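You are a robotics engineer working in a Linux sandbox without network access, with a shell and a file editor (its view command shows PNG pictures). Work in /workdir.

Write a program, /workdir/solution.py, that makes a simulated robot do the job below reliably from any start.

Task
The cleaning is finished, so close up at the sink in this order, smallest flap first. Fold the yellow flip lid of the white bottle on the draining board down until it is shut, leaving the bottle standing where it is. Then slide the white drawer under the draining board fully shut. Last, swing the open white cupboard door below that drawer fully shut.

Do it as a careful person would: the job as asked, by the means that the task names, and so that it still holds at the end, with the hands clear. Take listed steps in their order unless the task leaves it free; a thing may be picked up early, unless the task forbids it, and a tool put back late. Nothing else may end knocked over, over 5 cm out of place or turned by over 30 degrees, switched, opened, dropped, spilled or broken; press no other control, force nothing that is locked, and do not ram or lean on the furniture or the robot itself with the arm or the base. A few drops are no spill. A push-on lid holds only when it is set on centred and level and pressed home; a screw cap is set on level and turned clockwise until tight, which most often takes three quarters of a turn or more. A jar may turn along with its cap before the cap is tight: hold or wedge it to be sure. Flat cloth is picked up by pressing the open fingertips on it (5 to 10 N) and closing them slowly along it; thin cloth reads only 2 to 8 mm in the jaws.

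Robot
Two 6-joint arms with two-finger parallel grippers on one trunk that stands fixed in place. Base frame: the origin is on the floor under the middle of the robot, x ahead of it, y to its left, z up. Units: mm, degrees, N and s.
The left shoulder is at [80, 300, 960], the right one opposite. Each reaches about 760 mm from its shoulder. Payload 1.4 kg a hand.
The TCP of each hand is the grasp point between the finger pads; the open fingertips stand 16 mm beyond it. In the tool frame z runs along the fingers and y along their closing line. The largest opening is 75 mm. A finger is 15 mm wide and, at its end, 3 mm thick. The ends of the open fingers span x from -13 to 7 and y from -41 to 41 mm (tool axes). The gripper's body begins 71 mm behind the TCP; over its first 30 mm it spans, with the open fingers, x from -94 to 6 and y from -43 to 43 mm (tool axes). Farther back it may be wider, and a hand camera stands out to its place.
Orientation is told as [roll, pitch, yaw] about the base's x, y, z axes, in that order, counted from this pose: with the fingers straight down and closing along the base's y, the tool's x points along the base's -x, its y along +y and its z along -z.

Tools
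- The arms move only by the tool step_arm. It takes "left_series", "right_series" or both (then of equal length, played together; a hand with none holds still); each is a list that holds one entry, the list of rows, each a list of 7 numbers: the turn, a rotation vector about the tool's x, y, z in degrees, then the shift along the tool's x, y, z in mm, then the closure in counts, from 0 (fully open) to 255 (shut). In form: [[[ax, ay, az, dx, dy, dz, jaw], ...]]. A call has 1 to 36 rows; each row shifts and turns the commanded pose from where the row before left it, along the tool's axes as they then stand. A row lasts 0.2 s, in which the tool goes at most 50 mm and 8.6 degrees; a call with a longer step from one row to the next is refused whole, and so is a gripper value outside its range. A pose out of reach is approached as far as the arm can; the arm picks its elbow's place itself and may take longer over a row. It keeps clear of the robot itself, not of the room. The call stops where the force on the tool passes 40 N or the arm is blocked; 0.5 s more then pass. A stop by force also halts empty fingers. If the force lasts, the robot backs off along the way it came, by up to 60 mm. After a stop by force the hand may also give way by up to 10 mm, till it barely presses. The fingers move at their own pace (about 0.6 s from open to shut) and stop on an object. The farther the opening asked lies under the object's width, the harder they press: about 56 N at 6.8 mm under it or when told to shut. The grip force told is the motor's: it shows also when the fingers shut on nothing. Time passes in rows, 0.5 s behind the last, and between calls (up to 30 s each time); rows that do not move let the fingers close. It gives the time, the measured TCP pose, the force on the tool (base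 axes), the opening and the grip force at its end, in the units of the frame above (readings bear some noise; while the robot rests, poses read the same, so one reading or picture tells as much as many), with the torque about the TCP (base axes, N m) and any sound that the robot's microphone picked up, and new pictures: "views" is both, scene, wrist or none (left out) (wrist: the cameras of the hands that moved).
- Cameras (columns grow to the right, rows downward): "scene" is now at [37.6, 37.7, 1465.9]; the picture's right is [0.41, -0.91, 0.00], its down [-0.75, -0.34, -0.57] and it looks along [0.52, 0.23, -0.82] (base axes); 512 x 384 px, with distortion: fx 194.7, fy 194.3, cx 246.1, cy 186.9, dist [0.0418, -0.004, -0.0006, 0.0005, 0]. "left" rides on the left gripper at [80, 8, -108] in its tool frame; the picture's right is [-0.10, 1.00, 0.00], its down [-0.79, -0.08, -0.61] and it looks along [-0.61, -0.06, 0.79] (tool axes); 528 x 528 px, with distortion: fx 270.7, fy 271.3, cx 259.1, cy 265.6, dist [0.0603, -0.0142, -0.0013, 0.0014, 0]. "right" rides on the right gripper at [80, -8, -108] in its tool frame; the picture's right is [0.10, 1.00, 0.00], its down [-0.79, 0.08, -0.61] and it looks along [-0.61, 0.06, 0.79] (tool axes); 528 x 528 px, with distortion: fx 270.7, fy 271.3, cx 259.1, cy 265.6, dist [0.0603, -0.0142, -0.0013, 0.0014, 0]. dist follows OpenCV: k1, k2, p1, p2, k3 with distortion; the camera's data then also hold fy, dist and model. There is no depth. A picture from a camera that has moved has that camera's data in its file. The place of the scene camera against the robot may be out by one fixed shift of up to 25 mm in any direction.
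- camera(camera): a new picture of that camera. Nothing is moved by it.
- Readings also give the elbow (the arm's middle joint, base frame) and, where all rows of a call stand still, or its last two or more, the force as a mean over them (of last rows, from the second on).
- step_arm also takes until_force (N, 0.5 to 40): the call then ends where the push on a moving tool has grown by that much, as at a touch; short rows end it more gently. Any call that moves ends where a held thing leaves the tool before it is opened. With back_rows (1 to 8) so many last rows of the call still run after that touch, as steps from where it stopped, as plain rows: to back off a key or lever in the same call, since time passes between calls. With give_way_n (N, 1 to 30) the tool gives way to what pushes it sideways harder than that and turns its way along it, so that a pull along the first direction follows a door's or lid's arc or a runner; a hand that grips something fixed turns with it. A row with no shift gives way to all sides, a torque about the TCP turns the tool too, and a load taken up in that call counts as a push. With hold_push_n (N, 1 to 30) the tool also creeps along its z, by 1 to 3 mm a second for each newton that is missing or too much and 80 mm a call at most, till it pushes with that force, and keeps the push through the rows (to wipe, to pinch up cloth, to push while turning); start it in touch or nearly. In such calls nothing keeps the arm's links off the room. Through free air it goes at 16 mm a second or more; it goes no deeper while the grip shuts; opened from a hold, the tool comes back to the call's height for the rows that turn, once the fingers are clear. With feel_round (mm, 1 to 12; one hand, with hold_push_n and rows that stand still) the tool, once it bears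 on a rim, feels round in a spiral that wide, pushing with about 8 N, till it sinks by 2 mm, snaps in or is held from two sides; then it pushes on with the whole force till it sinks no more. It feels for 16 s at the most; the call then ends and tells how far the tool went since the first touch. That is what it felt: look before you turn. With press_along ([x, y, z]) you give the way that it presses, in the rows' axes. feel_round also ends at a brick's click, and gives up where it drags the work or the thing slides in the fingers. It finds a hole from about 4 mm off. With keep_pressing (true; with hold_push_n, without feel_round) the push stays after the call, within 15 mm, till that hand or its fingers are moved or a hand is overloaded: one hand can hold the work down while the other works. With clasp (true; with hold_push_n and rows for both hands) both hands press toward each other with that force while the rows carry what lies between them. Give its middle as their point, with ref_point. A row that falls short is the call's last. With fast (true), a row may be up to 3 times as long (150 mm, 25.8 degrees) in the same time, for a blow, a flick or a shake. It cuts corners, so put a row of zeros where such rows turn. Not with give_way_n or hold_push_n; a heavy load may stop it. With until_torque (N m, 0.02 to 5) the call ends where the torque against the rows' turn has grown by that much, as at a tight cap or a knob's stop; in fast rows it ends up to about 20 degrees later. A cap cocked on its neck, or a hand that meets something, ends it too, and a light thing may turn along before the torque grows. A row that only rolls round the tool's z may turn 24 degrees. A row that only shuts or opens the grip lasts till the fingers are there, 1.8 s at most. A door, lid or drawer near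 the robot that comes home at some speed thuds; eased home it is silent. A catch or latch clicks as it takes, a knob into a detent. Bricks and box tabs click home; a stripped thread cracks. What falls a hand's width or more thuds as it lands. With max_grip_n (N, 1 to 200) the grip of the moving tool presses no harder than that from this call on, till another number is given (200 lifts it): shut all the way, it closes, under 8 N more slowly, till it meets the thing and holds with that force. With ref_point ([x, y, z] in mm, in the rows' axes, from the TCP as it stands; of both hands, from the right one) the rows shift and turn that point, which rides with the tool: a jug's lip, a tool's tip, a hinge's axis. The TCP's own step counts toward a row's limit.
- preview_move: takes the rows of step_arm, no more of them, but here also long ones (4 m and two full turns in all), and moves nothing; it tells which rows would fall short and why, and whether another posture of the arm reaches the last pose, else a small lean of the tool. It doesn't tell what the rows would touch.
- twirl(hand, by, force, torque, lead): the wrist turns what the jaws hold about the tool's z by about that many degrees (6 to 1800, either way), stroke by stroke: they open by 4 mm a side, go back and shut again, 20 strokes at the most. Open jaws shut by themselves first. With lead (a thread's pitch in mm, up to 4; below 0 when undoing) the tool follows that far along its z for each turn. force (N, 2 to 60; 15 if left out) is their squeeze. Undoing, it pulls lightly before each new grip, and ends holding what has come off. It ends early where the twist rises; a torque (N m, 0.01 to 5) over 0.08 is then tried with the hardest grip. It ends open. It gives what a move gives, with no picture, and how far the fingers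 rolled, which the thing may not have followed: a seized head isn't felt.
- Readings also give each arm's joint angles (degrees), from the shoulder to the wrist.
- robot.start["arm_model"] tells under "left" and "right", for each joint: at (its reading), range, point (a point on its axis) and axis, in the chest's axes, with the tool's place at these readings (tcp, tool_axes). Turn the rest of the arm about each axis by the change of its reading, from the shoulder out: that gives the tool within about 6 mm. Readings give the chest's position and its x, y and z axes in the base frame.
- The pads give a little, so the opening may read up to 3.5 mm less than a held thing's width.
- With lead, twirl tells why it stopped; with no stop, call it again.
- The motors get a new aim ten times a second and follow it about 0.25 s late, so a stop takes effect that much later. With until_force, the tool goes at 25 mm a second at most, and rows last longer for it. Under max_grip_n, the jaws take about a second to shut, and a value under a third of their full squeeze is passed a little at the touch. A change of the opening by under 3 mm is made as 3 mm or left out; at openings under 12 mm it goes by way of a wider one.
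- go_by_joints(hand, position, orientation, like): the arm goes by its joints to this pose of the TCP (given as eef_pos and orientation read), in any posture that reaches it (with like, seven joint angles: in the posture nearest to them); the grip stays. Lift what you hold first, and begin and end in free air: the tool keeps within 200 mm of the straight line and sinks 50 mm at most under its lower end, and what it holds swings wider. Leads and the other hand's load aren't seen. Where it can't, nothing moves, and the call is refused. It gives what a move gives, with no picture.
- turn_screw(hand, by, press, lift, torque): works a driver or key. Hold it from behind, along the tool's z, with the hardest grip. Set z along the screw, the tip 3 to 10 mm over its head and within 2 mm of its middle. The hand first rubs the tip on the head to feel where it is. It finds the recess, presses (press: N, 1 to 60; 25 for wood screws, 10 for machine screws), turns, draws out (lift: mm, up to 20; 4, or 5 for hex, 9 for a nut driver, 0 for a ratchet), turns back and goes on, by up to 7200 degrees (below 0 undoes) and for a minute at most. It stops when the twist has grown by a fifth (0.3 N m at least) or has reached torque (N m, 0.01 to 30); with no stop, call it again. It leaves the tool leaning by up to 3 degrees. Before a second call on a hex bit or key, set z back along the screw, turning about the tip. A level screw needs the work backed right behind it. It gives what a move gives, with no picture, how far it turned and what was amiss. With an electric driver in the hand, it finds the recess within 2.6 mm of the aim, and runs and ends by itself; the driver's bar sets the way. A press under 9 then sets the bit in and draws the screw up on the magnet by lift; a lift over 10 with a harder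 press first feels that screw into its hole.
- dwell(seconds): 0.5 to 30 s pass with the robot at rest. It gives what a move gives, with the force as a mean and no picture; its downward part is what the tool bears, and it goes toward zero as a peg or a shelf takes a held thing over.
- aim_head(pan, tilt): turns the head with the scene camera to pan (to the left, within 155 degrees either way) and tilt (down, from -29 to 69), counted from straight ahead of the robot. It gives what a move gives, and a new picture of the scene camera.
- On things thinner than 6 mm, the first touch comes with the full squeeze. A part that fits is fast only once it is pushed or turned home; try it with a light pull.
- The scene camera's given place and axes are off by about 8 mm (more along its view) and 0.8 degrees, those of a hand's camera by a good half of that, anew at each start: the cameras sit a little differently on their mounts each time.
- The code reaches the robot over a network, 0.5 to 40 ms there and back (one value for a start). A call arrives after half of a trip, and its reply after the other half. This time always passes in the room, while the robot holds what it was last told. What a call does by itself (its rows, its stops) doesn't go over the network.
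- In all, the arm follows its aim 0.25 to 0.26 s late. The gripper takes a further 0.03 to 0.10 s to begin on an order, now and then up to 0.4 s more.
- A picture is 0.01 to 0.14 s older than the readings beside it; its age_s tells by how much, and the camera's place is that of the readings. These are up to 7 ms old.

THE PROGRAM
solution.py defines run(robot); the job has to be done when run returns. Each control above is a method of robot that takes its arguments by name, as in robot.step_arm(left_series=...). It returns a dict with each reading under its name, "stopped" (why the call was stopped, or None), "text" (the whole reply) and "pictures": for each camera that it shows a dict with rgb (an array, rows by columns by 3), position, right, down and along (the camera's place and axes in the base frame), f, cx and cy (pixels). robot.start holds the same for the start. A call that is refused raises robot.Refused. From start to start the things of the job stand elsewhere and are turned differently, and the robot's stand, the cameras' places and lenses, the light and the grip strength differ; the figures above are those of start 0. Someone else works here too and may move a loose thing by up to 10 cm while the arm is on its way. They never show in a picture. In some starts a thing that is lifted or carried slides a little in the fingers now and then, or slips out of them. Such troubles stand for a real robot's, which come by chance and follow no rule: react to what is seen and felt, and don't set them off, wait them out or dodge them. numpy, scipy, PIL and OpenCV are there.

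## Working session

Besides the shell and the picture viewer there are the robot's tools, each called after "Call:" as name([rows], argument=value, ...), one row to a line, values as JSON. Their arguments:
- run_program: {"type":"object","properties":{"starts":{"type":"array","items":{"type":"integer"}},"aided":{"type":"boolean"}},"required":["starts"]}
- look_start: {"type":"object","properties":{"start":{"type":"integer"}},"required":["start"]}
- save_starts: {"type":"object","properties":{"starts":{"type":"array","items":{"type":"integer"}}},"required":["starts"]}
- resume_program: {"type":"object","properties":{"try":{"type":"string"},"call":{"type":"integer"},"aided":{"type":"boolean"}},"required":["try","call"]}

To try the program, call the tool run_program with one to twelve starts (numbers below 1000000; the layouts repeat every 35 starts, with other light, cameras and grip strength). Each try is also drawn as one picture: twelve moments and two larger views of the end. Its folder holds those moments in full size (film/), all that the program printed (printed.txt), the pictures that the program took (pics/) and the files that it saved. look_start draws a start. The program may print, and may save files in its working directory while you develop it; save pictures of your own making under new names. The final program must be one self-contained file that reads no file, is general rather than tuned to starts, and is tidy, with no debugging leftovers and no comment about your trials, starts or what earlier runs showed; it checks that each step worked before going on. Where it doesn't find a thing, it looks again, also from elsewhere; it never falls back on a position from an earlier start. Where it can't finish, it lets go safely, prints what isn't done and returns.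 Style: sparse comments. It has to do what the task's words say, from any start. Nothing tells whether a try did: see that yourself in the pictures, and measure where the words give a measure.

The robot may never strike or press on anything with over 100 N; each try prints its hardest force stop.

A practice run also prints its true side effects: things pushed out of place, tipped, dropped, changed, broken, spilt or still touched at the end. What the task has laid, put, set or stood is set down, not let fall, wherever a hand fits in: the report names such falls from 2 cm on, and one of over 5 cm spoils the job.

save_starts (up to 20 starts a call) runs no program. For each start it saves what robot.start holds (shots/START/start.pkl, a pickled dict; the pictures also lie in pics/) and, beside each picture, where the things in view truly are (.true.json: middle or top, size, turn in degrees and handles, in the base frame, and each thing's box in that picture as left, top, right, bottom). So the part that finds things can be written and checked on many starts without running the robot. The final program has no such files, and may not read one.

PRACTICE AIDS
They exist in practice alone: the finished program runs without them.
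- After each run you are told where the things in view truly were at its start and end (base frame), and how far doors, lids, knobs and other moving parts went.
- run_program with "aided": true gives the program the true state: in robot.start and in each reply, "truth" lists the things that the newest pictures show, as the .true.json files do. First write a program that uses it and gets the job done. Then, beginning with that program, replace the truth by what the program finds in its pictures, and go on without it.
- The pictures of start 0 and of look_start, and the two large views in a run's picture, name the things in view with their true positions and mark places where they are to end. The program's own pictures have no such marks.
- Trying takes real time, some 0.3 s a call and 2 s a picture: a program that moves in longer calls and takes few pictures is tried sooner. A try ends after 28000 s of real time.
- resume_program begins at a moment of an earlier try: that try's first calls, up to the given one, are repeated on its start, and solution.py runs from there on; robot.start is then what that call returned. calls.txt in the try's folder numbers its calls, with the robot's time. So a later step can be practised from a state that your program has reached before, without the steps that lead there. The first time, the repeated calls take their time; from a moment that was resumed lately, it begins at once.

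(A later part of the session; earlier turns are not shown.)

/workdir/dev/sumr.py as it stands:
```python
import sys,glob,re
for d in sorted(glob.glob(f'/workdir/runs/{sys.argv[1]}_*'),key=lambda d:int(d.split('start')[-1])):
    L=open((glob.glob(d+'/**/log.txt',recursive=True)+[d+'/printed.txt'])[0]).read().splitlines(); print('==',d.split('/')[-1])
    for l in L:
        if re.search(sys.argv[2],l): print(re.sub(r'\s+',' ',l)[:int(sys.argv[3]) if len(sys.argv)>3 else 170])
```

```bash
cd /workdir; ls; ls dev; wc -l dev/p_*.py solution.py; cat solution.py
```

```text
dev
mont.py
pics
runs
shots
solution.py
start0
tab.py
v
__pycache__
build.sh
fits.pkl
kin.py
lib.py
lint.py
mkset.py
mont.py
old
old_job.py
p_arm.py
p_base.py
p_cap.py
p_find.py
p_job.py
p_unit.py
p_vis.py
reach.py
rect.py
set.pkl
show.sh
sol.py
sol_old.py
sumr.py
t1.py
t2.py
t3.py
t4.py
tavg.py
tcap.py
tcap2.py
tdbg.py
tfit.py
tlid.py
topt.py
tov.py
tplan.py
treach.py
truth.py
ttip.py
ttip2.py
ttip3.py
ttune.py
tun2.py
tunit.py
tz.py
vis.py
   225 dev/p_arm.py
    86 dev/p_base.py
    91 dev/p_cap.py
    92 dev/p_find.py
   348 dev/p_job.py
    91 dev/p_unit.py
   131 dev/p_vis.py
  1064 solution.py
  2128 total
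"""Shuts the bottle's flip lid, then the drawer, then the cupboard door of the sink unit.

Lengths are in mm, angles in degrees. The unit's frame has its origin on the floor under the
door's hinge, with x into the unit, y to the left along its front and z up.
"""
import itertools
from contextlib import suppress
from functools import cached_property

import cv2
import numpy as np
from scipy.optimize import least_squares
from scipy.spatial.transform import Rotation

X, Y, Z = np.eye(3)
FINGERS_DOWN = np.diag([-1.0, 1.0, -1.0])
OPEN, SHUT = 0, 255
STILL = [0.0] * 6
STOWED = np.array([-60.0, -25, 120, 60, 90, 0])
TIP = np.array([-3.0, 0.0, 16.0])
PAD = np.array([7.0, 37.5, 14.0])  # the spot on an open finger that bears on the lid
OPEN_TIPS = np.array([[5.7, -38.6, 16.0], [5.7, 38.6, 16.0]])
STIFFNESS = np.array([80.0, 80.0, 80.0, 10.0, 10.0, 10.0])  # of the joints, N m/rad
FINGER_BALLS = np.array(
    [[x, side * y, z, r] for x, y, z, r in [(-3, 38, 9, 8), (-7, 35, -10, 14), (-16, 26, -35, 24), (-30, 12, -60, 34)]
     for side in (-1, 1)], float)
HAND_BALLS = np.array(
    [*[[x, y, -86, 19] for x in (-82, -44, -6) for y in (-32, 32)],
     [-44, 0, -125, 36], [-44, 0, -165, 40], [40, 0, -140, 16], [88, 0, -120, 32]], float)

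BOARD_Z = 859.0
PANEL_WIDTH = 400.0
DRAWER_Z = (680.0, 824.0)
DOOR_Z = (105.0, 675.0)
CAP_TOP = BOARD_Z + 205.0
STANDOFF = 55.0


class Failed(Exception):
    pass


def turn(axis, degrees):
    """Rotation matrices about a unit axis, one for each angle."""
    k = np.cross(np.eye(3), axis)
    t = np.radians(degrees)[..., None, None]
    return np.eye(3) + np.sin(t) * k + (1 - np.cos(t)) * (k @ k)


def rotvec(R):
    flat = Rotation.from_matrix(R.reshape(-1, 3, 3)).as_rotvec(degrees=True)
    return flat.reshape(R.shape[:-1])


def from_rotvec(degrees):
    return Rotation.from_rotvec(degrees, degrees=True).as_matrix()


def apply(R, v):
    return (R @ np.asarray(v, float)[..., None])[..., 0]


def bearing(v):
    return np.degrees(np.arctan2(v[..., 1], v[..., 0]))


def wrap(degrees):
    return (degrees + 180) % 360 - 180


def pointing(heading, dip, roll=0.0):
    """Tool axes with the fingers along a heading, dipped below the level."""
    return turn(Z, heading) @ turn(Y, np.subtract(dip, 90)) @ FINGERS_DOWN @ turn(Z, roll)


def box(low, high, R=np.eye(3), origin=np.zeros(3)):
    low, high = np.array(low, float), np.array(high, float)
    return origin + R @ (low + high) / 2, R, (high - low) / 2


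ROBOT_BODY = [box([-150, -415, 865], [152, 415, 895]), box([-90, -90, 0], [90, 90, 870]),
              box([-60, -50, 890], [50, 50, 1400]), box([-110, -110, 1370], [110, 110, 1550])]


np.set_printoptions(precision=1, suppress=True, linewidth=200) #DEV
def note(*a): print(*[round(float(x), 2) if isinstance(x, (float, np.floating)) else x for x in a], file=open('log.txt', 'a')) #DEV


def rows_through(poses, step, swing):
    """Rows of even pace that lead from the first pose through the others."""
    p, R = (np.array(part) for part in zip(*poses))
    turns = rotvec(R[:-1].mT @ R[1:])
    pace = np.maximum(np.linalg.norm(np.diff(p, axis=0), axis=1) / step,
                      np.linalg.norm(turns, axis=1) / swing) + 1e-6
    marks = np.r_[0, pace.cumsum()]
    rows, (p0, R0) = [], poses[0]
    for mark in np.linspace(0, marks[-1], int(marks[-1]) + 2)[1:]:
        i = min(np.searchsorted(marks, mark), len(pace)) - 1
        t = (mark - marks[i]) / pace[i]
        p1, R1 = p[i] + t * (p[i + 1] - p[i]), R[i] @ from_rotvec(t * turns[i])
        rows.append([*rotvec(R0.T @ R1).tolist(), *((p1 - p0) @ R0).tolist()])
        p0, R0 = p1, R1
    return rows


def joint_step(Jt, miss):
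    """Damped least squares for the transposed Jacobian."""
    return np.degrees(np.linalg.solve(Jt @ Jt.mT + 50 * np.eye(6), Jt @ miss[..., None]))[..., 0]


class Arm:
    """Kinematics and motion of one arm."""

    def __init__(self, robot, hand):
        model = robot.start["arm_model"][hand]
        chest = np.array(robot.start["chest position"])
        self.robot, self.hand = robot, hand
        self.moving = [i for i, (low, high) in enumerate(model["range"]) if high > low]
        self.at, span, points, axes = (
            np.array(model[key])[self.moving] for key in ("at", "range", "point", "axis"))
        self.low = span[:, 0] + [10, 10, 22, 5, 15, 8]
        self.high = span[:, 1] - [10, 15, 8, 5, 15, 8]
        self.points = points + chest
        self.axes = axes / np.linalg.norm(axes, axis=1, keepdims=True)
        self.tcp = np.array(model["tcp"]) + chest
        self.tool = Rotation.from_matrix(np.array(model["tool_axes"]).T).as_matrix()
        self.read(robot.start)
        self.aim = self.p, self.R
        self.jaw, self.heard = SHUT, ""
        self.rng = np.random.default_rng(0)

    def read(self, reply):
        self.reply = reply
        self.p = np.array(reply[f"{self.hand}_eef_pos"])
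        rpy = reply[f"{self.hand}_orientation"]
        self.R = Rotation.from_euler("xyz", rpy, degrees=True).as_matrix() @ FINGERS_DOWN
        self.q = np.array(reply[f"{self.hand}_joint angles"])[self.moving]
        self.force = np.array(reply[f"{self.hand}_contact_force"])
        self.tip = self.p + self.R @ TIP

    def fk(self, q):
        """TCP, tool axes, and a point and the axis of each joint."""
        R = np.broadcast_to(np.eye(3), q.shape[:-1] + (3, 3))
        shift, points, axes = 0.0, [], []
        for i in range(6):
            points.append(R @ self.points[i] + shift)
            axes.append(R @ self.axes[i])
            R = R @ turn(self.axes[i], q[..., i] - self.at[i])
            shift = points[-1] - R @ self.points[i]
        return R @ self.tcp + shift, R @ self.tool, np.stack(points, -2), np.stack(axes, -2)

    def ik(self, p, R):
        """Joint angles for the poses, and by how much each falls short."""
        shape = np.broadcast_shapes(p.shape[:-1], R.shape[:-2])
        q = np.tile([0.0, 30, 100, 0, 90, 0], shape + (1,))
        wrist = p + apply(R, [-44, 0, -166])
        q[..., 0] = bearing(wrist - self.points[0]) * self.axes[0, 2]
        for _ in range(30):
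            tcp, tool, points, axes = self.fk(q)
            miss = np.concatenate([p - tcp, 200 * np.radians(rotvec(R @ tool.mT))], -1)
            short = np.linalg.norm(miss, axis=-1)
            if (short < 0.3).all():
                break
            Jt = np.concatenate([np.cross(axes, tcp[..., None, :] - points), 200 * axes], -1)
            wanted = q + joint_step(Jt, miss)
            stopped = (wanted < self.low) | (wanted > self.high)
            step = (np.clip(wanted, self.low, self.high) - q) * stopped
            step += joint_step(Jt * ~stopped[..., None], miss - apply(Jt.mT, np.radians(step)))
            step /= np.maximum(1, np.abs(step).max(-1, keepdims=True) / 25)
            q = np.clip(q + step, self.low, self.high)
        return q, short

    def give(self, q, force, spot=TIP):
        """Joint offsets that make a spot of the hand bear on something with that force."""
        tcp, tool, points, axes = self.fk(q)
        levers = np.cross(axes, (tcp + apply(tool, spot))[..., None, :] - points) / 1000
        return np.degrees(apply(levers, force) / STIFFNESS)

    def balls(self, q):
        """Centres and radii of balls that cover the arm, fingertips first."""
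        tcp, tool, points, _ = self.fk(q)
        own = np.r_[FINGER_BALLS * [1, self.jaw == OPEN, 1, 1], HAND_BALLS]
        hand = tcp[..., None, :] + own[:, :3] @ tool.mT
        links = [(1, 0.6, 42), (1, 0.8, 45), (2, 0, 55), (2, 0.25, 60), (2, 0.5, 50),
                 (2, 0.75, 45), (3, 0, 45), (4, 0, 45)]
        arm = np.stack([points[..., i, :] * (1 - t) + points[..., i + 1, :] * t
                        for i, t, _ in links], -2)
        return np.concatenate([hand, arm], -2), np.r_[own[:, 3], [r for *_, r in links]]

    def clearance(self, q, boxes, skip=0):
        centres, radii = self.balls(q)
        centres, radii = centres[..., skip:, :], radii[skip:]
        gap = np.full(q.shape[:-1], np.inf)
        for middle, R, half in boxes:
            out = np.abs((centres - middle) @ R) - half
            away = np.linalg.norm(np.maximum(out, 0), axis=-1) + np.minimum(out.max(-1), 0)
            gap = np.minimum(gap, (away - radii).min(-1))
        return gap

    def route(self, goal, boxes):
        """A short joint path to the goal with room to spare, or None."""
        boxes = boxes + ROBOT_BODY
        ends = self.clearance(np.array([self.q, goal]), boxes)
        t = np.linspace(0, 1, 25)[:, None]
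        best, best_cost = None, np.inf
        middle = np.array([self.q + (goal - self.q) * k for k in (1 / 3, 2 / 3)])
        for spread in (25, 25, 15, 10, 6):
            vias = middle + self.rng.normal(0, spread, (150, 2, 6)) * self.rng.uniform(0, 2, (150, 1, 1))
            vias[0] = middle
            vias = np.clip(vias, self.low, self.high)
            paths = ((1 - t) ** 3 * self.q + 3 * t * (1 - t) ** 2 * vias[:, :1]
                     + 3 * t ** 2 * (1 - t) * vias[:, 1:] + t ** 3 * goal)
            hops = np.linalg.norm(np.diff(self.fk(paths)[0], axis=1), axis=-1)
            gone = np.pad(hops.cumsum(1), ((0, 0), (1, 0)))
            wanted = np.minimum(ends[0] - 3 + gone / 5, ends[1] - 3 + (gone[:, -1:] - gone) / 5)
            gaps = self.clearance(paths, boxes)
            tight = np.maximum(np.minimum(wanted, 50) - gaps, 0).max(1)
            cost = np.linalg.norm(np.diff(paths, axis=1), axis=-1).sum(1) + 15 * tight
            i = cost.argmin()
            if cost[i] < best_cost:
                best_cost, middle = cost[i], vias[i]
                best = paths[i] if gaps[i].min() > min(ends.min() - 6, 20) else None
            if i == 0 and tight[0] == 0:
                break
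        return best

    def poses(self, path):
        return list(zip(*self.fk(np.asarray(path))[:2]))

    def nearest(self, p, R):
        """The pose itself, or the nearest one within reach."""
        return self.fk(self.ik(p, R)[0])[:2]

    def series(self, rows):
        return {f"{self.hand}_series": [[[*row, self.jaw] for row in rows]]}

    def step(self, rows, **options):
        """One call of step_arm; False where the arm was stopped or fell short."""
        self.read(self.robot.step_arm(**self.series(rows), **options))
        self.heard += str(self.reply.get("heard", ""))
        note('   step', len(rows), self.reply["stopped"], [(k, v) for k, v in self.reply.items() if "short" in k]) if self.reply["stopped"] or any("short" in key for key in self.reply) else 0 #DEV
        if self.reply["stopped"] or any("short" in key for key in self.reply):
            self.anchor()
            return False
        return True

    def anchor(self):
        """Sets the commanded pose to the present one, as rows count from it."""
        self.aim = self.p, self.R
        position, orientation, like = (
            self.reply[f"{self.hand}_{key}"] for key in ("eef_pos", "orientation", "joint angles"))
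        with suppress(self.robot.Refused):
            self.read(self.robot.go_by_joints(
                hand=self.hand, position=position, orientation=orientation, like=like))
            return #DEV
        note('anchor refused') #DEV

    def passable(self, poses):
        series = self.series(rows_through([self.aim, *poses], 60, 10))
        return not any("would fall short" in key for key in self.robot.preview_move(**series))

    def move(self, poses, step=35.0, **options):
        rows = rows_through([self.aim, *poses], step, 7)
        self.aim = poses[-1]
        return all(self.step(rows[i:i + 36], **options) for i in range(0, len(rows), 36))

    def settle(self, p, R, spot):
        """Brings a spot of the hand to its place in a pose close by, despite sag and friction."""
        aim = self.nearest(p, R)
        goal = aim[0] + aim[1] @ spot
        for _ in range(6):
            free = self.move([aim], 12)
            miss = goal - self.p - self.R @ spot
            note('     settle', miss) #DEV
            if not free or np.linalg.norm(miss / [2, 2, 5]) < 1:
                break
            aim = self.nearest(aim[0] + miss, R)
        self.move([(self.p, self.R)], 12)

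    def travel(self, goal, boxes):
        """Goes round the boxes to the joint angles; False where there is no way."""
        path = self.route(goal, boxes)
        if path is None or not self.passable(self.poses(path[1:])):
            return False
        if not self.move(self.poses(path[1:])):
            raise Failed(f"the {self.hand} arm was held up on its way")
        note('   travel', self.hand, self.p - self.aim[0]) #DEV
        return True

    def bear(self, force, spot=TIP):
        """Bears for a moment on what the spot touches. The joints act as springs."""
        offsets = np.linspace(0, 1, 9)[1:, None] * self.give(self.q, force, spot)
        ramp = [self.aim, *self.poses(self.ik(*self.aim)[0] + offsets)]
        for pace in 4, 5, 6, 7:
            rows = rows_through(ramp, 6 * pace, pace) + [STILL] * 3 + rows_through(ramp[::-1], 45, 7)
            if len(rows) <= 36:
                return self.passable(ramp[1:]) and self.step(rows)
        return False

    def back_off(self):
        self.anchor()
        self.move([self.nearest(self.p - STANDOFF * self.R[:, 2], self.R)], 15)

    def fold_up(self):
        """Lifts the hand, draws it in and swings it out of the head's view."""
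        self.anchor()
        lifted = self.ik(self.p + [-20, 0, 40], self.R)[0]
        drawn_in = STOWED * [0, 1, 1, 1, 1, 1]
        path = np.r_[np.linspace(lifted, drawn_in, 6), np.linspace(drawn_in, STOWED, 8)[1:]]
        if not self.move(self.poses(path)):
            raise Failed(f"the {self.hand} arm was held up on its way")

class Unit:
    """The sink unit: its place, and how far its drawer and door stand open."""

    def __init__(self, origin, yaw, drawer=0.0, door=0.0):
        self.origin, self.yaw, self.R = np.array(origin, float), yaw, turn(Z, yaw)
        self.drawer, self.door = drawer, door

    def to_base(self, local):
        return np.asarray(local, float) @ self.R.T + self.origin

    def to_local(self, point):
        return (point - self.origin) @ self.R

    def on_panel(self, name, local, opening):
        """Where points of the shut drawer or door lie when it is that far open."""
< truncated lines 394-805 >
...[:, :, None] * rays[:, None]
        place = np.linalg.solve(across.sum(0), apply(across, tips).sum(0))
        agree = np.linalg.norm(apply(across, tips - place)) < 2
        if min(scores) > 0.85 and agree and np.linalg.norm(place - view.position) < 20:
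            self.shift = (place - view.position) @ arm.R
        note('calib', arm.hand, self.shift, np.array(scores) * 100) #DEV

    def view(self, unit, spot):
        """A view that is true relative to a spot of the open hand as it is read."""
        arm = self.arm
        if arm.jaw != OPEN:
            arm.jaw = OPEN
            arm.step([STILL])
        arm.step([STILL], views="wrist")
        view = View(arm.reply["pictures"][arm.hand])
        self.calibrate(view)
        if self.shift is not None:
            view.position += arm.R @ self.shift
        axes = view.room_axes(self.TILTS @ unit.R)
        if axes is not None and np.linalg.norm(rotvec(unit.R @ axes.T)) < 10:
            self.tilt = unit.R @ axes.T
        pivot = arm.p + arm.R @ spot
        view.position, view.R = pivot + self.tilt @ (view.position - pivot), self.tilt @ view.R
        return view


# Places of the finger pad as (along the fold, above the collar, drawn back along the fingers).
FAR_LOOKS = [(-20, 30, 150), (10, 70, 160), (-40, 0, 150)]
NEAR_LOOK = (-54, 27, 45)
FOLD = [(-54, 27, 0), (-18, 27, 0), (-4, 22, 0), (6, 16, 0)]
HOVER = (11, 20, 0)
LID_FORCES = (8, 12, 16, 20, 24, 28, 33, 38)


class LidPlan:
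    """A way to hold the open hand at the cap.

    The hand is rolled: its upper finger bears on the lid, the lower one trails behind the hinge.
    """

    def __init__(self, arm, R, pad, short=0.0):
        self.arm, self.R, self.pad, self.short = arm, R, pad, short

    def pose(self, cap, place):
        along, above, back = place
        return cap.to_base([along, 0, above]) - apply(self.R, self.pad + back * Z), self.R

    def pad_on(self, cap):
        return (self.arm.p + self.arm.R @ self.pad - cap.top) @ cap.R

    @classmethod
    def ranked(cls, arms, unit, cap, best_slant, in_use):
        """Best first: dipped so that the tip bears, across the fold, and not at full stretch."""
        slant, dip, side = np.array(list(itertools.product(
            range(20, 126, 5), (12, 10, 8, 6, 4, 2, 0, -2), (1, -1))), float).T
        R = pointing(cap.heading - side * slant, dip, side * 40)
        pads, found = PAD + np.outer(side - 1, PAD * Y), []
        for arm in arms:
            good, short, elbow = np.ones(len(R), bool), 0, 180
            for place in FAR_LOOKS[0], NEAR_LOOK, FOLD[0], HOVER:
                q, miss = arm.ik(*cls(arm, R, pads).pose(cap, place))
                good &= (miss < 5 if place[2] else miss < 60)
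                good &= arm.clearance(q, unit.boxes() + ROBOT_BODY) > 25
                short, elbow = np.maximum(short, miss), np.minimum(elbow, q[:, 2])
            cost = (3 * short - dip + np.abs(slant - best_slant) / 10 + np.maximum(slant - 90, 0) / 3
                    + np.maximum(36 - elbow, 0) / 4 + np.abs(q[:, 4] - 90) / 20 - 3 * (arm is in_use))
            found += [(cost[i], cls(arm, R[i], pads[i], short[i])) for i in np.flatnonzero(good)]
        return [plan for _, plan in sorted(found, key=lambda pair: pair[0])]


class Job:
    def __init__(self, robot):
        self.robot = robot
        self.arms = [Arm(robot, hand) for hand in ("left", "right")]
        self.cameras = {arm: HandCamera(arm) for arm in self.arms}
        self.pan = robot.start["head pan, tilt"][0]
        self.head_shift = np.zeros(3)
        self.unit = self.cap = None
        self.slants = itertools.cycle((80, 65, 90))
        self.lid_clicked = False

    def obstacles(self):
        return self.unit.boxes() + self.unit.bottles(self.cap)

    def stow(self, but=None):
        for arm in self.arms:
            if arm is but or np.abs(arm.q - STOWED).max() < 8:
                continue
            arm.jaw = SHUT
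            if self.unit is None:
                arm.fold_up()
            elif not arm.travel(STOWED, self.obstacles()):
                arm.back_off()
                if not arm.travel(STOWED, self.obstacles()):
                    raise Failed(f"there is no way back for the {arm.hand} arm")

    def head_views(self):
        """Pictures from the head that show the unit, in one direction after another."""
        self.stow()
        for turned, tilt in (0, 52), (-15, 45), (15, 58), (-40, 50), (40, 50), (-80, 50), (80, 50):
            reply = self.robot.aim_head(pan=float(np.clip(self.pan + turned, -150, 150)), tilt=tilt)
            view = View(reply["pictures"]["scene"])
            view.position += self.head_shift
            unit = find_unit(view)
            note('unit', unit and (unit.origin[:2], round(unit.yaw.item(), 1), unit.drawer.item(), unit.door.item()), view.fits[0][:4]) #DEV
            if unit:
                self.unit = unit
                yield view

    def survey(self):
        view = next(self.head_views(), None)
        if view is None:
            raise Failed("the sink unit is not to be seen")
        return view

    def search_cap(self):
        """Looks for the cap with the head, and failing that with a hand."""
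        for view in itertools.islice(self.head_views(), 3):
            cap = find_cap(view, self.unit)
            if cap:
                note(' cap', cap.top, wrap(cap.heading - self.unit.yaw), cap.angle, cap.misfit) #DEV
                return cap
        self.cap = None
        if self.unit is None:
            raise Failed("the sink unit is not to be seen")
        middle = Cap(self.unit.to_base([150, -PANEL_WIDTH / 2, CAP_TOP]), self.unit.yaw, 90)
        for arm, slant in itertools.product(self.arms, (0, -35, 35)):
            R = pointing(self.unit.yaw + slant, 20)
            q, short = arm.ik(middle.top + 30 * Z - 260 * R[:, 2], R)
            self.stow(but=arm)
            if short < 1 and arm.clearance(q, self.obstacles()) > 20 and arm.travel(q, self.obstacles()):
                cap = find_cap(self.cameras[arm].view(self.unit, TIP), self.unit, middle)
                if cap:
                    return cap
        raise Failed("the bottle's cap is not to be seen")

    def look_at_cap(self, plan, steady=False):
        """Updates the cap from the hand's camera and tells how far it was from its place."""
        for _ in range(2):
            cap = find_cap(self.cameras[plan.arm].view(self.unit, plan.pad), self.unit, self.cap, steady)
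            if cap:
                break
        else:
            raise Failed("the hand does not see the bottle's cap")
        turned = abs(wrap(cap.heading - self.cap.heading) * np.sin(np.radians(cap.angle)))
        moved, self.cap = np.hypot(np.linalg.norm(cap.top - self.cap.top), turned), cap
        note(' look', cap.top, 'hd', wrap(cap.heading - self.unit.yaw), 'ang', cap.angle, 'mis', cap.misfit, 'pad', plan.pad_on(cap), 'dip', -np.degrees(np.arcsin((self.cameras[plan.arm].tilt @ plan.arm.R)[2, 2])), 'tilt', rotvec(self.cameras[plan.arm].tilt) @ plan.R, TRUE(plan.arm.reply)) #DEV
        return moved

    def check_cap(self, plan, steady=True):
        if self.look_at_cap(plan, steady) > 15:
            raise Failed("the bottle is not where it was")

    def approach_cap(self):
        """Comes up to the cap in steps, and starts over if it is not where it was."""
        arm, moved, slant = None, np.inf, next(self.slants)
        for far_look in 3 * FAR_LOOKS:
            for plan in LidPlan.ranked(self.arms, self.unit, self.cap, slant, arm)[:6]:
                sure = plan.arm is arm and moved < 60 and self.cameras[arm].shift is not None
                place = NEAR_LOOK if sure else far_look
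                self.stow(but=plan.arm)
                if plan.arm.travel(plan.arm.ik(*plan.pose(self.cap, place))[0], self.obstacles()):
                    break
            else:
                raise Failed("the bottle is out of reach")
            note('plan', plan.arm.hand, 'slant', wrap(bearing(plan.R[:, 2]) - self.cap.heading), 'dip', -np.degrees(np.arcsin(plan.R[2, 2])), plan.short) #DEV
            arm = plan.arm
            moved = self.look_at_cap(plan)
            if sure and moved < 15:
                if plan.short > 10:
                    raise Failed("the bottle is out of reach")
                return plan
        raise Failed("the bottle's place could not be made sure of")

    def fold_lid(self, plan):
        """Strokes over the lid from behind its hinge."""
        arm = plan.arm
        for _ in range(3):
            arm.settle(*plan.pose(self.cap, FOLD[0]), plan.pad)
            self.check_cap(plan, steady=False)
            _, aside, above = plan.pad_on(self.cap)
            if abs(aside) < 10 and abs(above - FOLD[0][1]) < 7:
                break
        else:
            raise Failed("the finger could not be brought behind the lid")
        arm.move([arm.nearest(*plan.pose(self.cap, place)) for place in FOLD[1:]], 7)
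        self.check_cap(plan)

    def touch_lid(self, plan):
        """Lays the fingertip on the lid near its free edge, unless it lies there."""
        arm = plan.arm

        def lies_on_lid(slack):
            along, aside, above = plan.pad_on(self.cap)
            return np.hypot(along - HOVER[0], aside) < slack and 6 < above < 19

        for slack in 4, 4, 4, 5, 6:
            if "click" in arm.heard or lies_on_lid(slack):
                return
            if self.cap.angle > 55:
                raise Failed("the lid did not fold down")
            arm.move([arm.nearest(arm.p + (HOVER[1] + 3 - plan.pad_on(self.cap)[2]) * Z, arm.R)], 7)
            arm.settle(*plan.pose(self.cap, HOVER), plan.pad)
            arm.move([arm.nearest(arm.p + (4 - plan.pad_on(self.cap)[2]) * Z, arm.R)], 5)
            self.check_cap(plan)
        if "click" not in arm.heard and not lies_on_lid(6):
            raise Failed("the finger could not be laid on the lid")

    def press_lid(self, plan):
        """Presses harder and harder until the catch takes."""
        for force in LID_FORCES:
            self.touch_lid(plan)
            if "click" not in plan.arm.heard:
                plan.arm.bear(-force * Z, plan.pad)
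                note('press', force, plan.arm.heard, plan.pad_on(self.cap)) #DEV
            if "click" in plan.arm.heard:
                return
            self.check_cap(plan)

    def leave_cap(self, plan):
        """Lifts the finger well clear before drawing it back, as it would drag the bottle over."""
        arm = plan.arm
        start, R = arm.p, arm.R
        for lift in 30, 45, 60:
            arm.move([arm.nearest(start + lift * Z, R)], 8)
            note('lift', lift, plan.pad_on(self.cap), arm.p - start) #DEV
            if arm.p[2] - start[2] > 20:
                break
        arm.move([arm.nearest(arm.aim[0] - back * R[:, 2], R) for back in (40, 130)], 20)

    def lid_is_shut(self):
        return self.cap.angle < (15 if self.lid_clicked else 1)

    def shut_lid(self):
        last = self.cap
        cap = self.search_cap()
        self.cap = Cap(cap.top, last.heading, last.angle) if last and last.angle < 45 else cap
        plan = self.approach_cap()
        if not self.lid_is_shut():
            plan.arm.heard = ""
            try:
                self.fold_lid(plan)
                self.press_lid(plan)
            finally:
                self.lid_clicked |= "click" in plan.arm.heard
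                self.leave_cap(plan)
            self.check_cap(plan)
        if not self.lid_is_shut():
            raise Failed("the lid does not snap shut")
        self.match_head_to_hand()

    def match_head_to_hand(self):
        """Takes out the head camera's shift, from where it and the hand see the cap."""
        cap = find_cap(self.survey(), self.unit)
        if cap and np.linalg.norm((self.cap.top - cap.top)[:2]) < 45:
            shift = (self.cap.top - cap.top) * [1, 1, 0]
            self.head_shift += shift
            self.unit.origin += shift
            note('head shift', shift, self.unit.origin) #DEV

    def push(self, panel, force):
        """Eases the panel home with the shut fingertips, and returns what was heard."""
        opening, inward = panel.opening(), self.unit.R[:, 0]
        for _, arm, choice in panel.plans(self.arms, self.unit.bottles(self.cap))[:6]:
            if arm.travel(arm.ik(*panel.pose(choice, opening, STANDOFF))[0], self.obstacles()):
                break
        else:
            raise Failed(f"the {panel.name} is out of reach")
        note('push', panel.name, arm.hand, choice, force) #DEV
        arm.heard = ""
        path = [panel.pose(choice, opening * share, 22) for share in (1, 0.5, 0)]
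        free, stalls = arm.move(path, 6, until_force=20 + force / 2), 0
        note('   main', self.unit.to_local(arm.tip), arm.force @ self.unit.R, arm.heard, TRUE(arm.reply)) #DEV
        for standoff in range(15, -42, -7):
            if not free or stalls == 2:
                break
            before = arm.tip
            free = arm.move([arm.nearest(*panel.pose(choice, 0, standoff))], 2, until_force=12)
            stalls = stalls + 1 if (arm.tip - before) @ inward < 3.5 else 0
            note('  ', standoff, self.unit.to_local(arm.tip), arm.force @ self.unit.R, arm.heard, TRUE(arm.reply)) #DEV
        if force:
            arm.bear(force * inward)
        arm.move([arm.nearest(arm.p - STANDOFF * inward, arm.aim[1])], 15)
        return arm.heard

    def shut_panel(self, name, leeway):
        for force in 0, 15, 25, 33:
            heard = self.push(Panel(self.unit, name), force)
            self.survey()
            if getattr(self.unit, name) < leeway and (heard or force):
                return
        raise Failed(f"the {name} does not go fully shut")

    def attempt(self, step, tries=3):
        """Runs a step until it works, looking afresh each time."""
        for again in range(tries):
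            try:
                if again:
                    self.survey()
                step()
                return True
            except (Failed, self.robot.Refused) as trouble:
                print("Setback:", trouble)
                note("Setback:", trouble) #DEV
                for arm in self.arms:
                    arm.anchor()
        return False


def TRUE(r): #DEV
    t = r.get('truth') or [] #DEV
    t = t['things'] if isinstance(t, dict) else t #DEV
    return [x.get('now', x['centre']) for x in t if x['name'] in ('cream cleaner flip lid', 'cream cleaner', 'sink drawer', 'sink left door')] or '' #DEV


def run(robot):
    job = Job(robot)
    steps = {"the bottle's lid": job.shut_lid,
             "the drawer": lambda: job.shut_panel("drawer", 9),
             "the cupboard door": lambda: job.shut_panel("door", 7)}
    undone = list(itertools.dropwhile(lambda name: job.attempt(steps[name]), steps))
    if undone:
        job.attempt(job.stow)
        print("Not shut:", ", ".join(undone))
    else:
        print("The lid, the drawer and the door are shut.")
```

```bash
cd /workdir; OMP_NUM_THREADS=1 python dev/sumr.py 024 'press|lift|plan|Setback|step' 200 | head -120
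```

```text
== 024_start94
plan right slant -55.0 dip -2.0 2.65
plan right slant -55.0 dip 4.0 0.0
press 8 [12. -0.1 16.1]
press 12 [12.4 -0.8 15.7]
press 16 [11.4 0.4 15.2]
 step 25 stopped in row 16 (right hand): the arm was blocked (hand on something outside); the commanded pose is now the measured one []
press 20 [ 6. 3.2 13.5]
 step 28 stopped in row 16 (right hand): the arm was blocked (hand on something outside); the commanded pose is now the measured one []
press 24 [13.2 -5.6 14.6]
 step 33 stopped in row 16 (right hand): the arm was blocked (hand on something outside); the commanded pose is now the measured one []
press 28 [ 8.6 1.6 15.5]
 step 34 stopped in row 14 (right hand): the arm was blocked (hand on something outside); the commanded pose is now the measured one []
press 33 [15.3 -0.9 13.7]
 step 35 stopped in row 12 (right hand): the arm was blocked (hand on something outside); the commanded pose is now the measured one []
press 38 [ 8.1 -3.4 16.9]
lift 30 [ 7.3 -4.8 28.7] [ 2.4 -0.3 14.2]
lift 45 [ 7.8 -4.7 40.9] [ 2.6 0.2 26.5]
Setback: the lid does not snap shut
plan right slant -55.0 dip -2.0 2.94
plan right slant -55.0 dip 6.0 0.0
press 8 [13. -0.6 15.4]
press 12 [13. -0.1 16.2]
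press 16 [12.8 -1. 16. ]
 step 25 stopped in row 16 (right hand): the arm was blocked (hand on something outside); the commanded pose is now the measured one []
press 20 [13.1 -2.3 15.6]
 step 28 stopped in row 16 (right hand): the arm was blocked (hand on something outside); the commanded pose is now the measured one []
press 24 [16.7 -6.3 13.9]
 step 33 stopped in row 16 (right hand): the arm was blocked (hand on something outside); the commanded pose is now the measured one []
press 28 [12.1 4.5 15.4]
 step 34 stopped in row 14 (right hand): the arm was blocked (hand on something outside); the commanded pose is now the measured one []
press 33 [ 6.1 4.1 14.4]
 step 34 stopped in row 11 (right hand): the arm was blocked (hand on something outside); the commanded pose is now the measured one []
press 38 click [ 3.5 3.2 11.9]
lift 30 [ 3.9 0.4 32.3] [ 1.9 -1.6 20.7]
== 024_start129
plan right slant -60.0 dip 12.0 0.0
plan right slant -50.0 dip 6.0 0.0
press 8 click [11.5 -1.4 11.9]
lift 30 [11.2 -2.3 13.9] [-0.3 -0.9 2.9]
lift 45 [ 6.1 2. 51.6] [-5.8 -1.4 39.2]
 step 4 stopped in row 4 (right hand): the force on the tool changed by as much as was asked; the commanded pose now lies on the row's line, as far along as the tool got []
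== 024_start150
plan right slant -50.0 dip 10.0 0.0
plan right slant -45.0 dip 6.0 0.0
press 8 click [13.3 -0.4 12.9]
lift 30 [11.5 -0.5 47.7] [-1.2 -1.3 34.6]
 step 4 stopped in row 4 (left hand): the force on the tool changed by as much as was asked; the commanded pose now lies on the row's line, as far along as the tool got []
== 024_start164
plan right slant -50.0 dip 8.0 0.0
plan right slant -55.0 dip 4.0 0.0
press 8 [12.8 1.6 16.8]
press 12 [14. 2.3 17.3]
press 16 click [11.2 1.2 14.7]
lift 30 [12.6 1. 37.6] [ 0.9 0.8 23.3]
 step 4 stopped in row 4 (right hand): the force on the tool changed by as much as was asked; the commanded pose now lies on the row's line, as far along as the tool got []
== 024_start185
plan right slant -45.0 dip 0.0 0.0
plan right slant -45.0 dip 6.0 0.0
press 8 click [12.2 0.4 11.4]
lift 30 [11.1 0.5 47.5] [-0.7 -0.6 35.9]
 step 4 stopped in row 4 (left hand): the force on the tool changed by as much as was asked; the commanded pose now lies on the row's line, as far along as the tool got []
== 024_start199
plan right slant -55.0 dip 8.0 0.0
plan right slant -50.0 dip 6.0 0.0
press 8 [10.9 -1.7 14.4]
press 12 [13.3 -1.3 15.9]
press 16 click [13.7 -2.1 14.3]
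lift 30 [13.9 -0.8 26.8] [-1.1 0.9 13.2]
lift 45 [ 9.9 1.9 60.6] [-5. 0.2 45.8]
 step 7 stopped in row 7 (right hand): the arm was blocked; the commanded pose is now the measured one []
== 024_start220
plan right slant -45.0 dip 12.0 0.0
plan right slant -45.0 dip 8.0 0.0
press 8 [11.7 -1. 14.9]
press 12 [13.3 -1.7 14.9]
press 16 click [11.3 -0.9 11.3]
lift 30 [ 9.4 -0.3 47.5] [-1.5 -1. 36. ]
 step 4 stopped in row 4 (left hand): the force on the tool changed by as much as was asked; the commanded pose now lies on the row's line, as far along as the tool got []
== 024_start234
plan right slant -50.0 dip 4.0 0.0
plan right slant -50.0 dip 6.0 0.0
press 8 [12.7 1.5 15. ]
press 12 [12.2 0.3 14.5]
press 16 click [11.2 -0.4 9.7]
lift 30 [10.7 0.3 27.2] [-0.8 0. 17.6]
lift 45 [ 9.7 1.4 36.2] [-2.3 0.1 26.6]
 step 7 stopped in row 7 (right hand): the arm was blocked; the commanded pose is now the measured one []
== 024_start255
plan right slant -40.0 dip 6.0 0.0
plan right slant -45.0 dip 4.0 0.0
plan right slant -45.0 dip 8.0 0.0
press 8 click [13.5 -1.1 13.1]
lift 30 [10.6 -0.3 47.9] [-2.5 -1.4 34.6]
 step 4 stopped in row 3 (left hand): the force on the tool changed by as much as was asked; the commanded pose now lies on the row's line, as far along as the tool got []
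 step 4 stopped in row 4 (left hand): the force on the tool changed by as much as was asked; the commanded pose now lies on the row's line, as far along as the tool got []
== 024_start269
plan right slant -50.0 dip 4.0 0.0
plan right slant -50.0 dip 6.0 0.0
press 8 click [11. 1.4 11.3]
lift 30 [11.7 1. 29.1] [ 0.4 0.1 18.5]
lift 45 [ 9.8 2.2 51.8] [-1.2 -0.2 40.1]
 step 7 stopped in row 7 (right hand): the arm was blocked; the commanded pose is now the measured one []
 step 4 stopped in row 3 (left hand): the force on the tool changed by as much as was asked; the commanded pose now lies on the row's line, as far along as the tool got []
```

```bash
cd /workdir; cat dev/p_unit.py dev/p_vis.py
```

```text
class Unit:
    """The sink unit: its place, and how far its drawer and door stand open."""

    def __init__(self, origin, yaw, drawer=0.0, door=0.0):
        self.origin, self.yaw, self.R = np.array(origin, float), yaw, turn(Z, yaw)
        self.drawer, self.door = drawer, door

    def to_base(self, local):
        return np.asarray(local, float) @ self.R.T + self.origin

    def to_local(self, point):
        return (point - self.origin) @ self.R

    def on_panel(self, name, local, opening):
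        """Where points of the shut drawer or door lie when it is that far open."""
        return self.to_base(local - opening * X if name == "drawer" else local @ turn(Z, opening))

    def boxes(self, drawer=None, door=None):
        drawer = self.drawer if drawer is None else drawer
        door = self.door if door is None else door
        fixed, hinged = (self.R, self.origin), (self.R @ turn(Z, -door), self.origin)
        return [box([0, -2000, 0], [600, 0, BOARD_Z], *fixed),
                box([-6, -2000, DRAWER_Z[1]], [600, 0, BOARD_Z + 5], *fixed),
                box([-5, 0, 0], [600, 1500, 905], *fixed),
                box([200, 0, 0], [600, 1500, 2000], *fixed),
                box([-35, -2000, 620], [0, -740, 790], *fixed),
                box([-drawer, -PANEL_WIDTH, DRAWER_Z[0]], [50, 0, DRAWER_Z[1]], *fixed),
                box([-drawer - 35, -255, 744], [0, -141, 760], *fixed),
                box([0, -PANEL_WIDTH, DOOR_Z[0]], [18, 0, DOOR_Z[1]], *hinged),
                box([-35, -361, 518], [0, -345, 632], *hinged)]

    def bottles(self, cap):
        """Room for the bottle, and for whatever stands behind it on the board."""
        front = self.to_local(cap.top)[0] + 90 if cap else 0
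        behind = [box([front, -1300, 0], [600, 0, 1160], self.R, self.origin)]
        return behind + [box([-42, -42, -210], [42, 42, 48], self.R, cap.top)] if cap else behind


class Panel:
    """The drawer or the door, as something to push shut."""

    def __init__(self, unit, name):
        self.unit, self.name = unit, name
        if name == "drawer":
            self.spots = list(itertools.product((-65, -90, -305, -335), (735, 760, 780)))
        else:
            self.spots = list(itertools.product((-170, -210, -250, -290), (560, 600, 630)))

    def opening(self):
        return getattr(self.unit, self.name)

    def place(self, spots, opening):
        """Points on the face, the way they move as it shuts, and the heading of that way."""
        local = np.insert(np.asarray(spots, float), 0, 0, axis=-1)
        if self.name == "drawer":
            return self.unit.to_base(local - opening * X), self.unit.R @ X, self.unit.yaw
        swing = turn(Z, -opening)
        return self.unit.to_base(local @ swing.T), self.unit.R @ swing @ X, self.unit.yaw - opening

    def pose(self, choice, opening, standoff):
        """Tool poses for choices of (y, z, heading, dip, roll)."""
        point, way, heading = self.place(choice[..., :2], opening)
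        R = pointing((heading + self.unit.yaw) / 2 + choice[..., 2], choice[..., 3], choice[..., 4])
        return point - standoff * way - apply(R, TIP), R

    def plans(self, arms, extra):
        """Ways to push, best first: stiff at the wrist, with room around the hand."""
        full, found = self.opening(), []
        stages = [(0, -20), (full, STANDOFF), (0, 0), (full / 2, 0), (full, 0)]
        for arm in arms:
            choices = np.array([(*spot, *tool) for spot, tool in itertools.product(
                self.spots, itertools.product(range(-45, 46, 15), range(0, 51, 10), (-80, -40, 0, 40, 80)))], float)
            gap, cost = np.full(len(choices), np.inf), np.zeros(len(choices))
            for opening, standoff in stages:
                q, short = arm.ik(*self.pose(choices, opening, standoff))
                good = short < 1
                gap = np.minimum(gap, arm.clearance(q, ROBOT_BODY) - 10)
                if standoff >= 0:
                    boxes = self.unit.boxes(**{self.name: opening}) + extra
                    gap = np.minimum(gap, arm.clearance(q, boxes, skip=8))
                    good &= arm.clearance(q, boxes, skip=4) > 3
                give = arm.give(q, 10 * self.place(choices[:, :2], opening)[1])
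                cost = np.maximum(cost, np.linalg.norm(give[:, 3:], axis=1))
                good &= gap > 10
                choices, gap, cost = choices[good], gap[good], cost[good]
                if not len(choices):
                    break
            cost += 0.4 * np.maximum(45 - gap, 0) + np.abs(choices[:, 4]) / 80
            found += [(c, arm, choice) for c, choice in zip(cost, choices)]
        return sorted(found, key=lambda plan: plan[0])


def sample(image, pixels, *layer):
    """The image's values at the nearest pixels; zero outside it."""
    x, y = np.moveaxis(np.rint(np.clip(pixels, -1, 9999)).astype(int), -1, 0)
    inside = (x >= 0) & (y >= 0) & (x < image.shape[1]) & (y < image.shape[0])
    return image[y * inside, x * inside, *layer] * inside


class View:
    """A picture with its camera."""

    def __init__(self, picture):
        self.rgb = np.ascontiguousarray(picture["rgb"], np.uint8)
        self.gray = cv2.cvtColor(self.rgb, cv2.COLOR_RGB2GRAY)
        self.position = np.array(picture["position"], float)
        axes = np.array([picture["right"], picture["down"], picture["along"]], float)
        self.R = Rotation.from_matrix(axes.T).as_matrix()
        self.focus = np.array([picture["f"], picture.get("fy", picture["f"])])
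        self.centre = np.array([picture["cx"], picture["cy"]])
        self.dist = np.array(picture.get("dist", np.zeros(5)), float)

    def project(self, points):
        x, y, z = np.moveaxis((points - self.position) @ self.R, -1, 0)
        x, y = x / np.maximum(z, 1), y / np.maximum(z, 1)
        k1, k2, p1, p2, k3 = self.dist
        r2 = np.minimum(x * x + y * y, 3)
        gain = 1 + r2 * (k1 + r2 * (k2 + r2 * k3))
        bent = [x * gain + 2 * p1 * x * y + p2 * (r2 + 2 * x * x),
                y * gain + 2 * p2 * x * y + p1 * (r2 + 2 * y * y)]
        return np.stack(bent, -1) * self.focus + self.centre

    def rays(self, pixels):
        flat = ((np.reshape(pixels, (-1, 2)) - self.centre) / self.focus)[:, None]
        flat = cv2.undistortPoints(flat, np.eye(3), self.dist)[:, 0]
        rays = np.c_[flat, np.ones(len(flat))] @ self.R.T
        return rays / np.linalg.norm(rays, axis=1, keepdims=True)

    @cached_property
    def doubled(self):
        return cv2.resize(self.gray, None, fx=2, fy=2, interpolation=cv2.INTER_CUBIC)

    @cached_property
    def unhidden(self):
        """1 wherever the robot's own black parts are not in the way."""
        black = cv2.morphologyEx(np.uint8(self.gray < 60), cv2.MORPH_OPEN, np.ones((11, 11)))
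        return 1 - cv2.dilate(black, np.ones((9, 9)))

    def room_axes(self, guesses):
        """The room's three directions as the picture's straight edges show them, or None."""
        ends = cv2.createLineSegmentDetector(cv2.LSD_REFINE_STD, 0.7).detect(self.doubled)[0]
        if ends is None:
            return None
        ends = ends.reshape(-1, 2, 2) / 2 - 0.25
        length = np.linalg.norm(ends[:, 0] - ends[:, 1], axis=1)
        keep = (length > 10) & (sample(self.unhidden, ends.mean(1)) > 0)
        if keep.sum() < 12:
            return None
        normals = np.cross(self.rays(ends[keep, 0]), self.rays(ends[keep, 1]))
        normals /= np.linalg.norm(normals, axis=1, keepdims=True)
        weights = np.minimum(length[keep], 60) ** 1.5
        votes = np.exp(-(np.abs(normals @ guesses).min(-1) / 0.02) ** 2) @ weights
        axes = guesses[votes.argmax()]
        for tolerance in np.radians(np.repeat([1.5, 1.0, 0.7, 0.5], 3)):
            along = axes.T[np.abs(normals @ axes).argmin(1)]
            miss = (normals * along).sum(1)
            J = np.cross(along, normals)
            Jw = J.T * weights / (1 + (miss / tolerance) ** 2) ** 2
            axes = from_rotvec(np.degrees(np.linalg.solve(Jw @ J + np.eye(3), -Jw @ miss))) @ axes
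        return axes

    @cached_property
    def edge_nearness(self):
        """One over the distance to an edge, for 24 directions of the step from dark to light."""
        image = cv2.GaussianBlur(np.log(self.doubled + np.float32(40)), (0, 0), 1.3)
        dx, dy = (np.int16(1000 * cv2.Sobel(image, -1, *d)) for d in ((1, 0), (0, 1)))
        edges = cv2.Canny(dx, dy, 60, 120, L2gradient=True) > 0
        direction = np.degrees(np.arctan2(dy, dx))
        layers = [np.uint8(~edges | (np.abs(wrap(direction - 15 * i)) > 19)) for i in range(24)]
        return np.dstack([2 / (cv2.distanceTransform(layer, cv2.DIST_L2, 3) + 0.01)
                          for layer in layers])

    def support(self, edges, tolerance):
        """For short edges with the dark side on their left: how well the picture shows each."""
        pixels = self.project(edges)
        direction = bearing(pixels[..., 1, :] - pixels[..., 0, :]) + 90
        layer = np.rint(direction / 15).astype(int) % 24
        near = (tolerance * sample(self.edge_nearness, 2 * pixels[..., 0, :] + 0.5, layer)) ** 2
        return near / (1 + near)

    @cached_property
    def yellow(self):
        """How yellow each pixel is, with the colour cast taken out; over 0.5 on yellow things."""
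        image = cv2.GaussianBlur(self.rgb.astype(np.float32), (0, 0), 0.6)
        plain = image[(self.gray > np.median(self.gray)) & (image.max(-1) < 250)]
        cast = np.median(plain / plain.mean(1, keepdims=True), 0) if len(plain) else np.ones(3)
        r, g, b = np.moveaxis(image / cast.astype(np.float32), -1, 0)
        chroma = np.minimum(r, 1.4 * g) - b
        golden = (chroma > 0.4 * r) & (chroma > 30) & (g > 0.52 * r)
        peak = cv2.dilate(chroma * golden, np.ones((5, 5)))
        level = np.where(peak > 0, chroma / np.maximum(peak, 1), 0)
        return np.where(cv2.erode(np.uint8(golden), np.ones((3, 3))), 1, level).astype(np.float32)

    def yellow_outlines(self):
        """The outlines of yellow things, across glints and seams, but not where they are cut off."""
        mask = np.uint8(cv2.resize(self.yellow, None, fx=3, fy=3) > 0.5)
        light = cv2.dilate(self.rgb.max(-1), np.ones((3, 3)))
        light = cv2.erode(light, np.ones((9, 9)), borderValue=0)
        count, groups = cv2.connectedComponents(cv2.dilate(mask, np.ones((25, 25))))
        areas, outlines = np.bincount(groups[mask > 0], minlength=count), []
        for group in np.flatnonzero(areas > 300):
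            size = min(int(np.sqrt(areas[group]) / 14), 16) * 2 + 1
            disc = cv2.getStructuringElement(cv2.MORPH_ELLIPSE, (size, size))
            patch = cv2.morphologyEx(mask * (groups == group), cv2.MORPH_CLOSE, disc)
            contours = cv2.findContours(patch, cv2.RETR_EXTERNAL, cv2.CHAIN_APPROX_NONE)[0]
            pixels = (np.concatenate(contours)[:, 0] - 1) / 3
            outlines.append(pixels[sample(light, pixels) > 55])
        return [pixels for pixels in outlines if len(pixels) > 50]

    def fingertip(self, root, tip):
        """The best match for a dark finger's end near where it is expected: score and pixel."""
        root, tip = self.project(np.array([root, tip]))
        ahead = (tip - root) / np.linalg.norm(tip - root)
        grid = np.dstack(np.meshgrid(*[np.arange(-120, 121) / 3] * 2))
        pixels = np.float32(tip + grid @ np.array([[-ahead[1], ahead[0]], ahead]))
        patch = cv2.remap(self.gray, pixels, None, cv2.INTER_CUBIC)
        x, y = np.moveaxis(grid[84:133, 96:145], -1, 0)
        wedge = np.float32(np.clip(np.maximum(y, np.abs(x) + y / 2 - 1.8), -0.8, 0.8))
        match = cv2.matchTemplate(np.log(np.float32(np.clip(patch, 30, 160))), wedge, cv2.TM_CCOEFF_NORMED)
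        _, best, _, (column, row) = cv2.minMaxLoc(match)
        return best, pixels[row + 36, column + 24].tolist()
```

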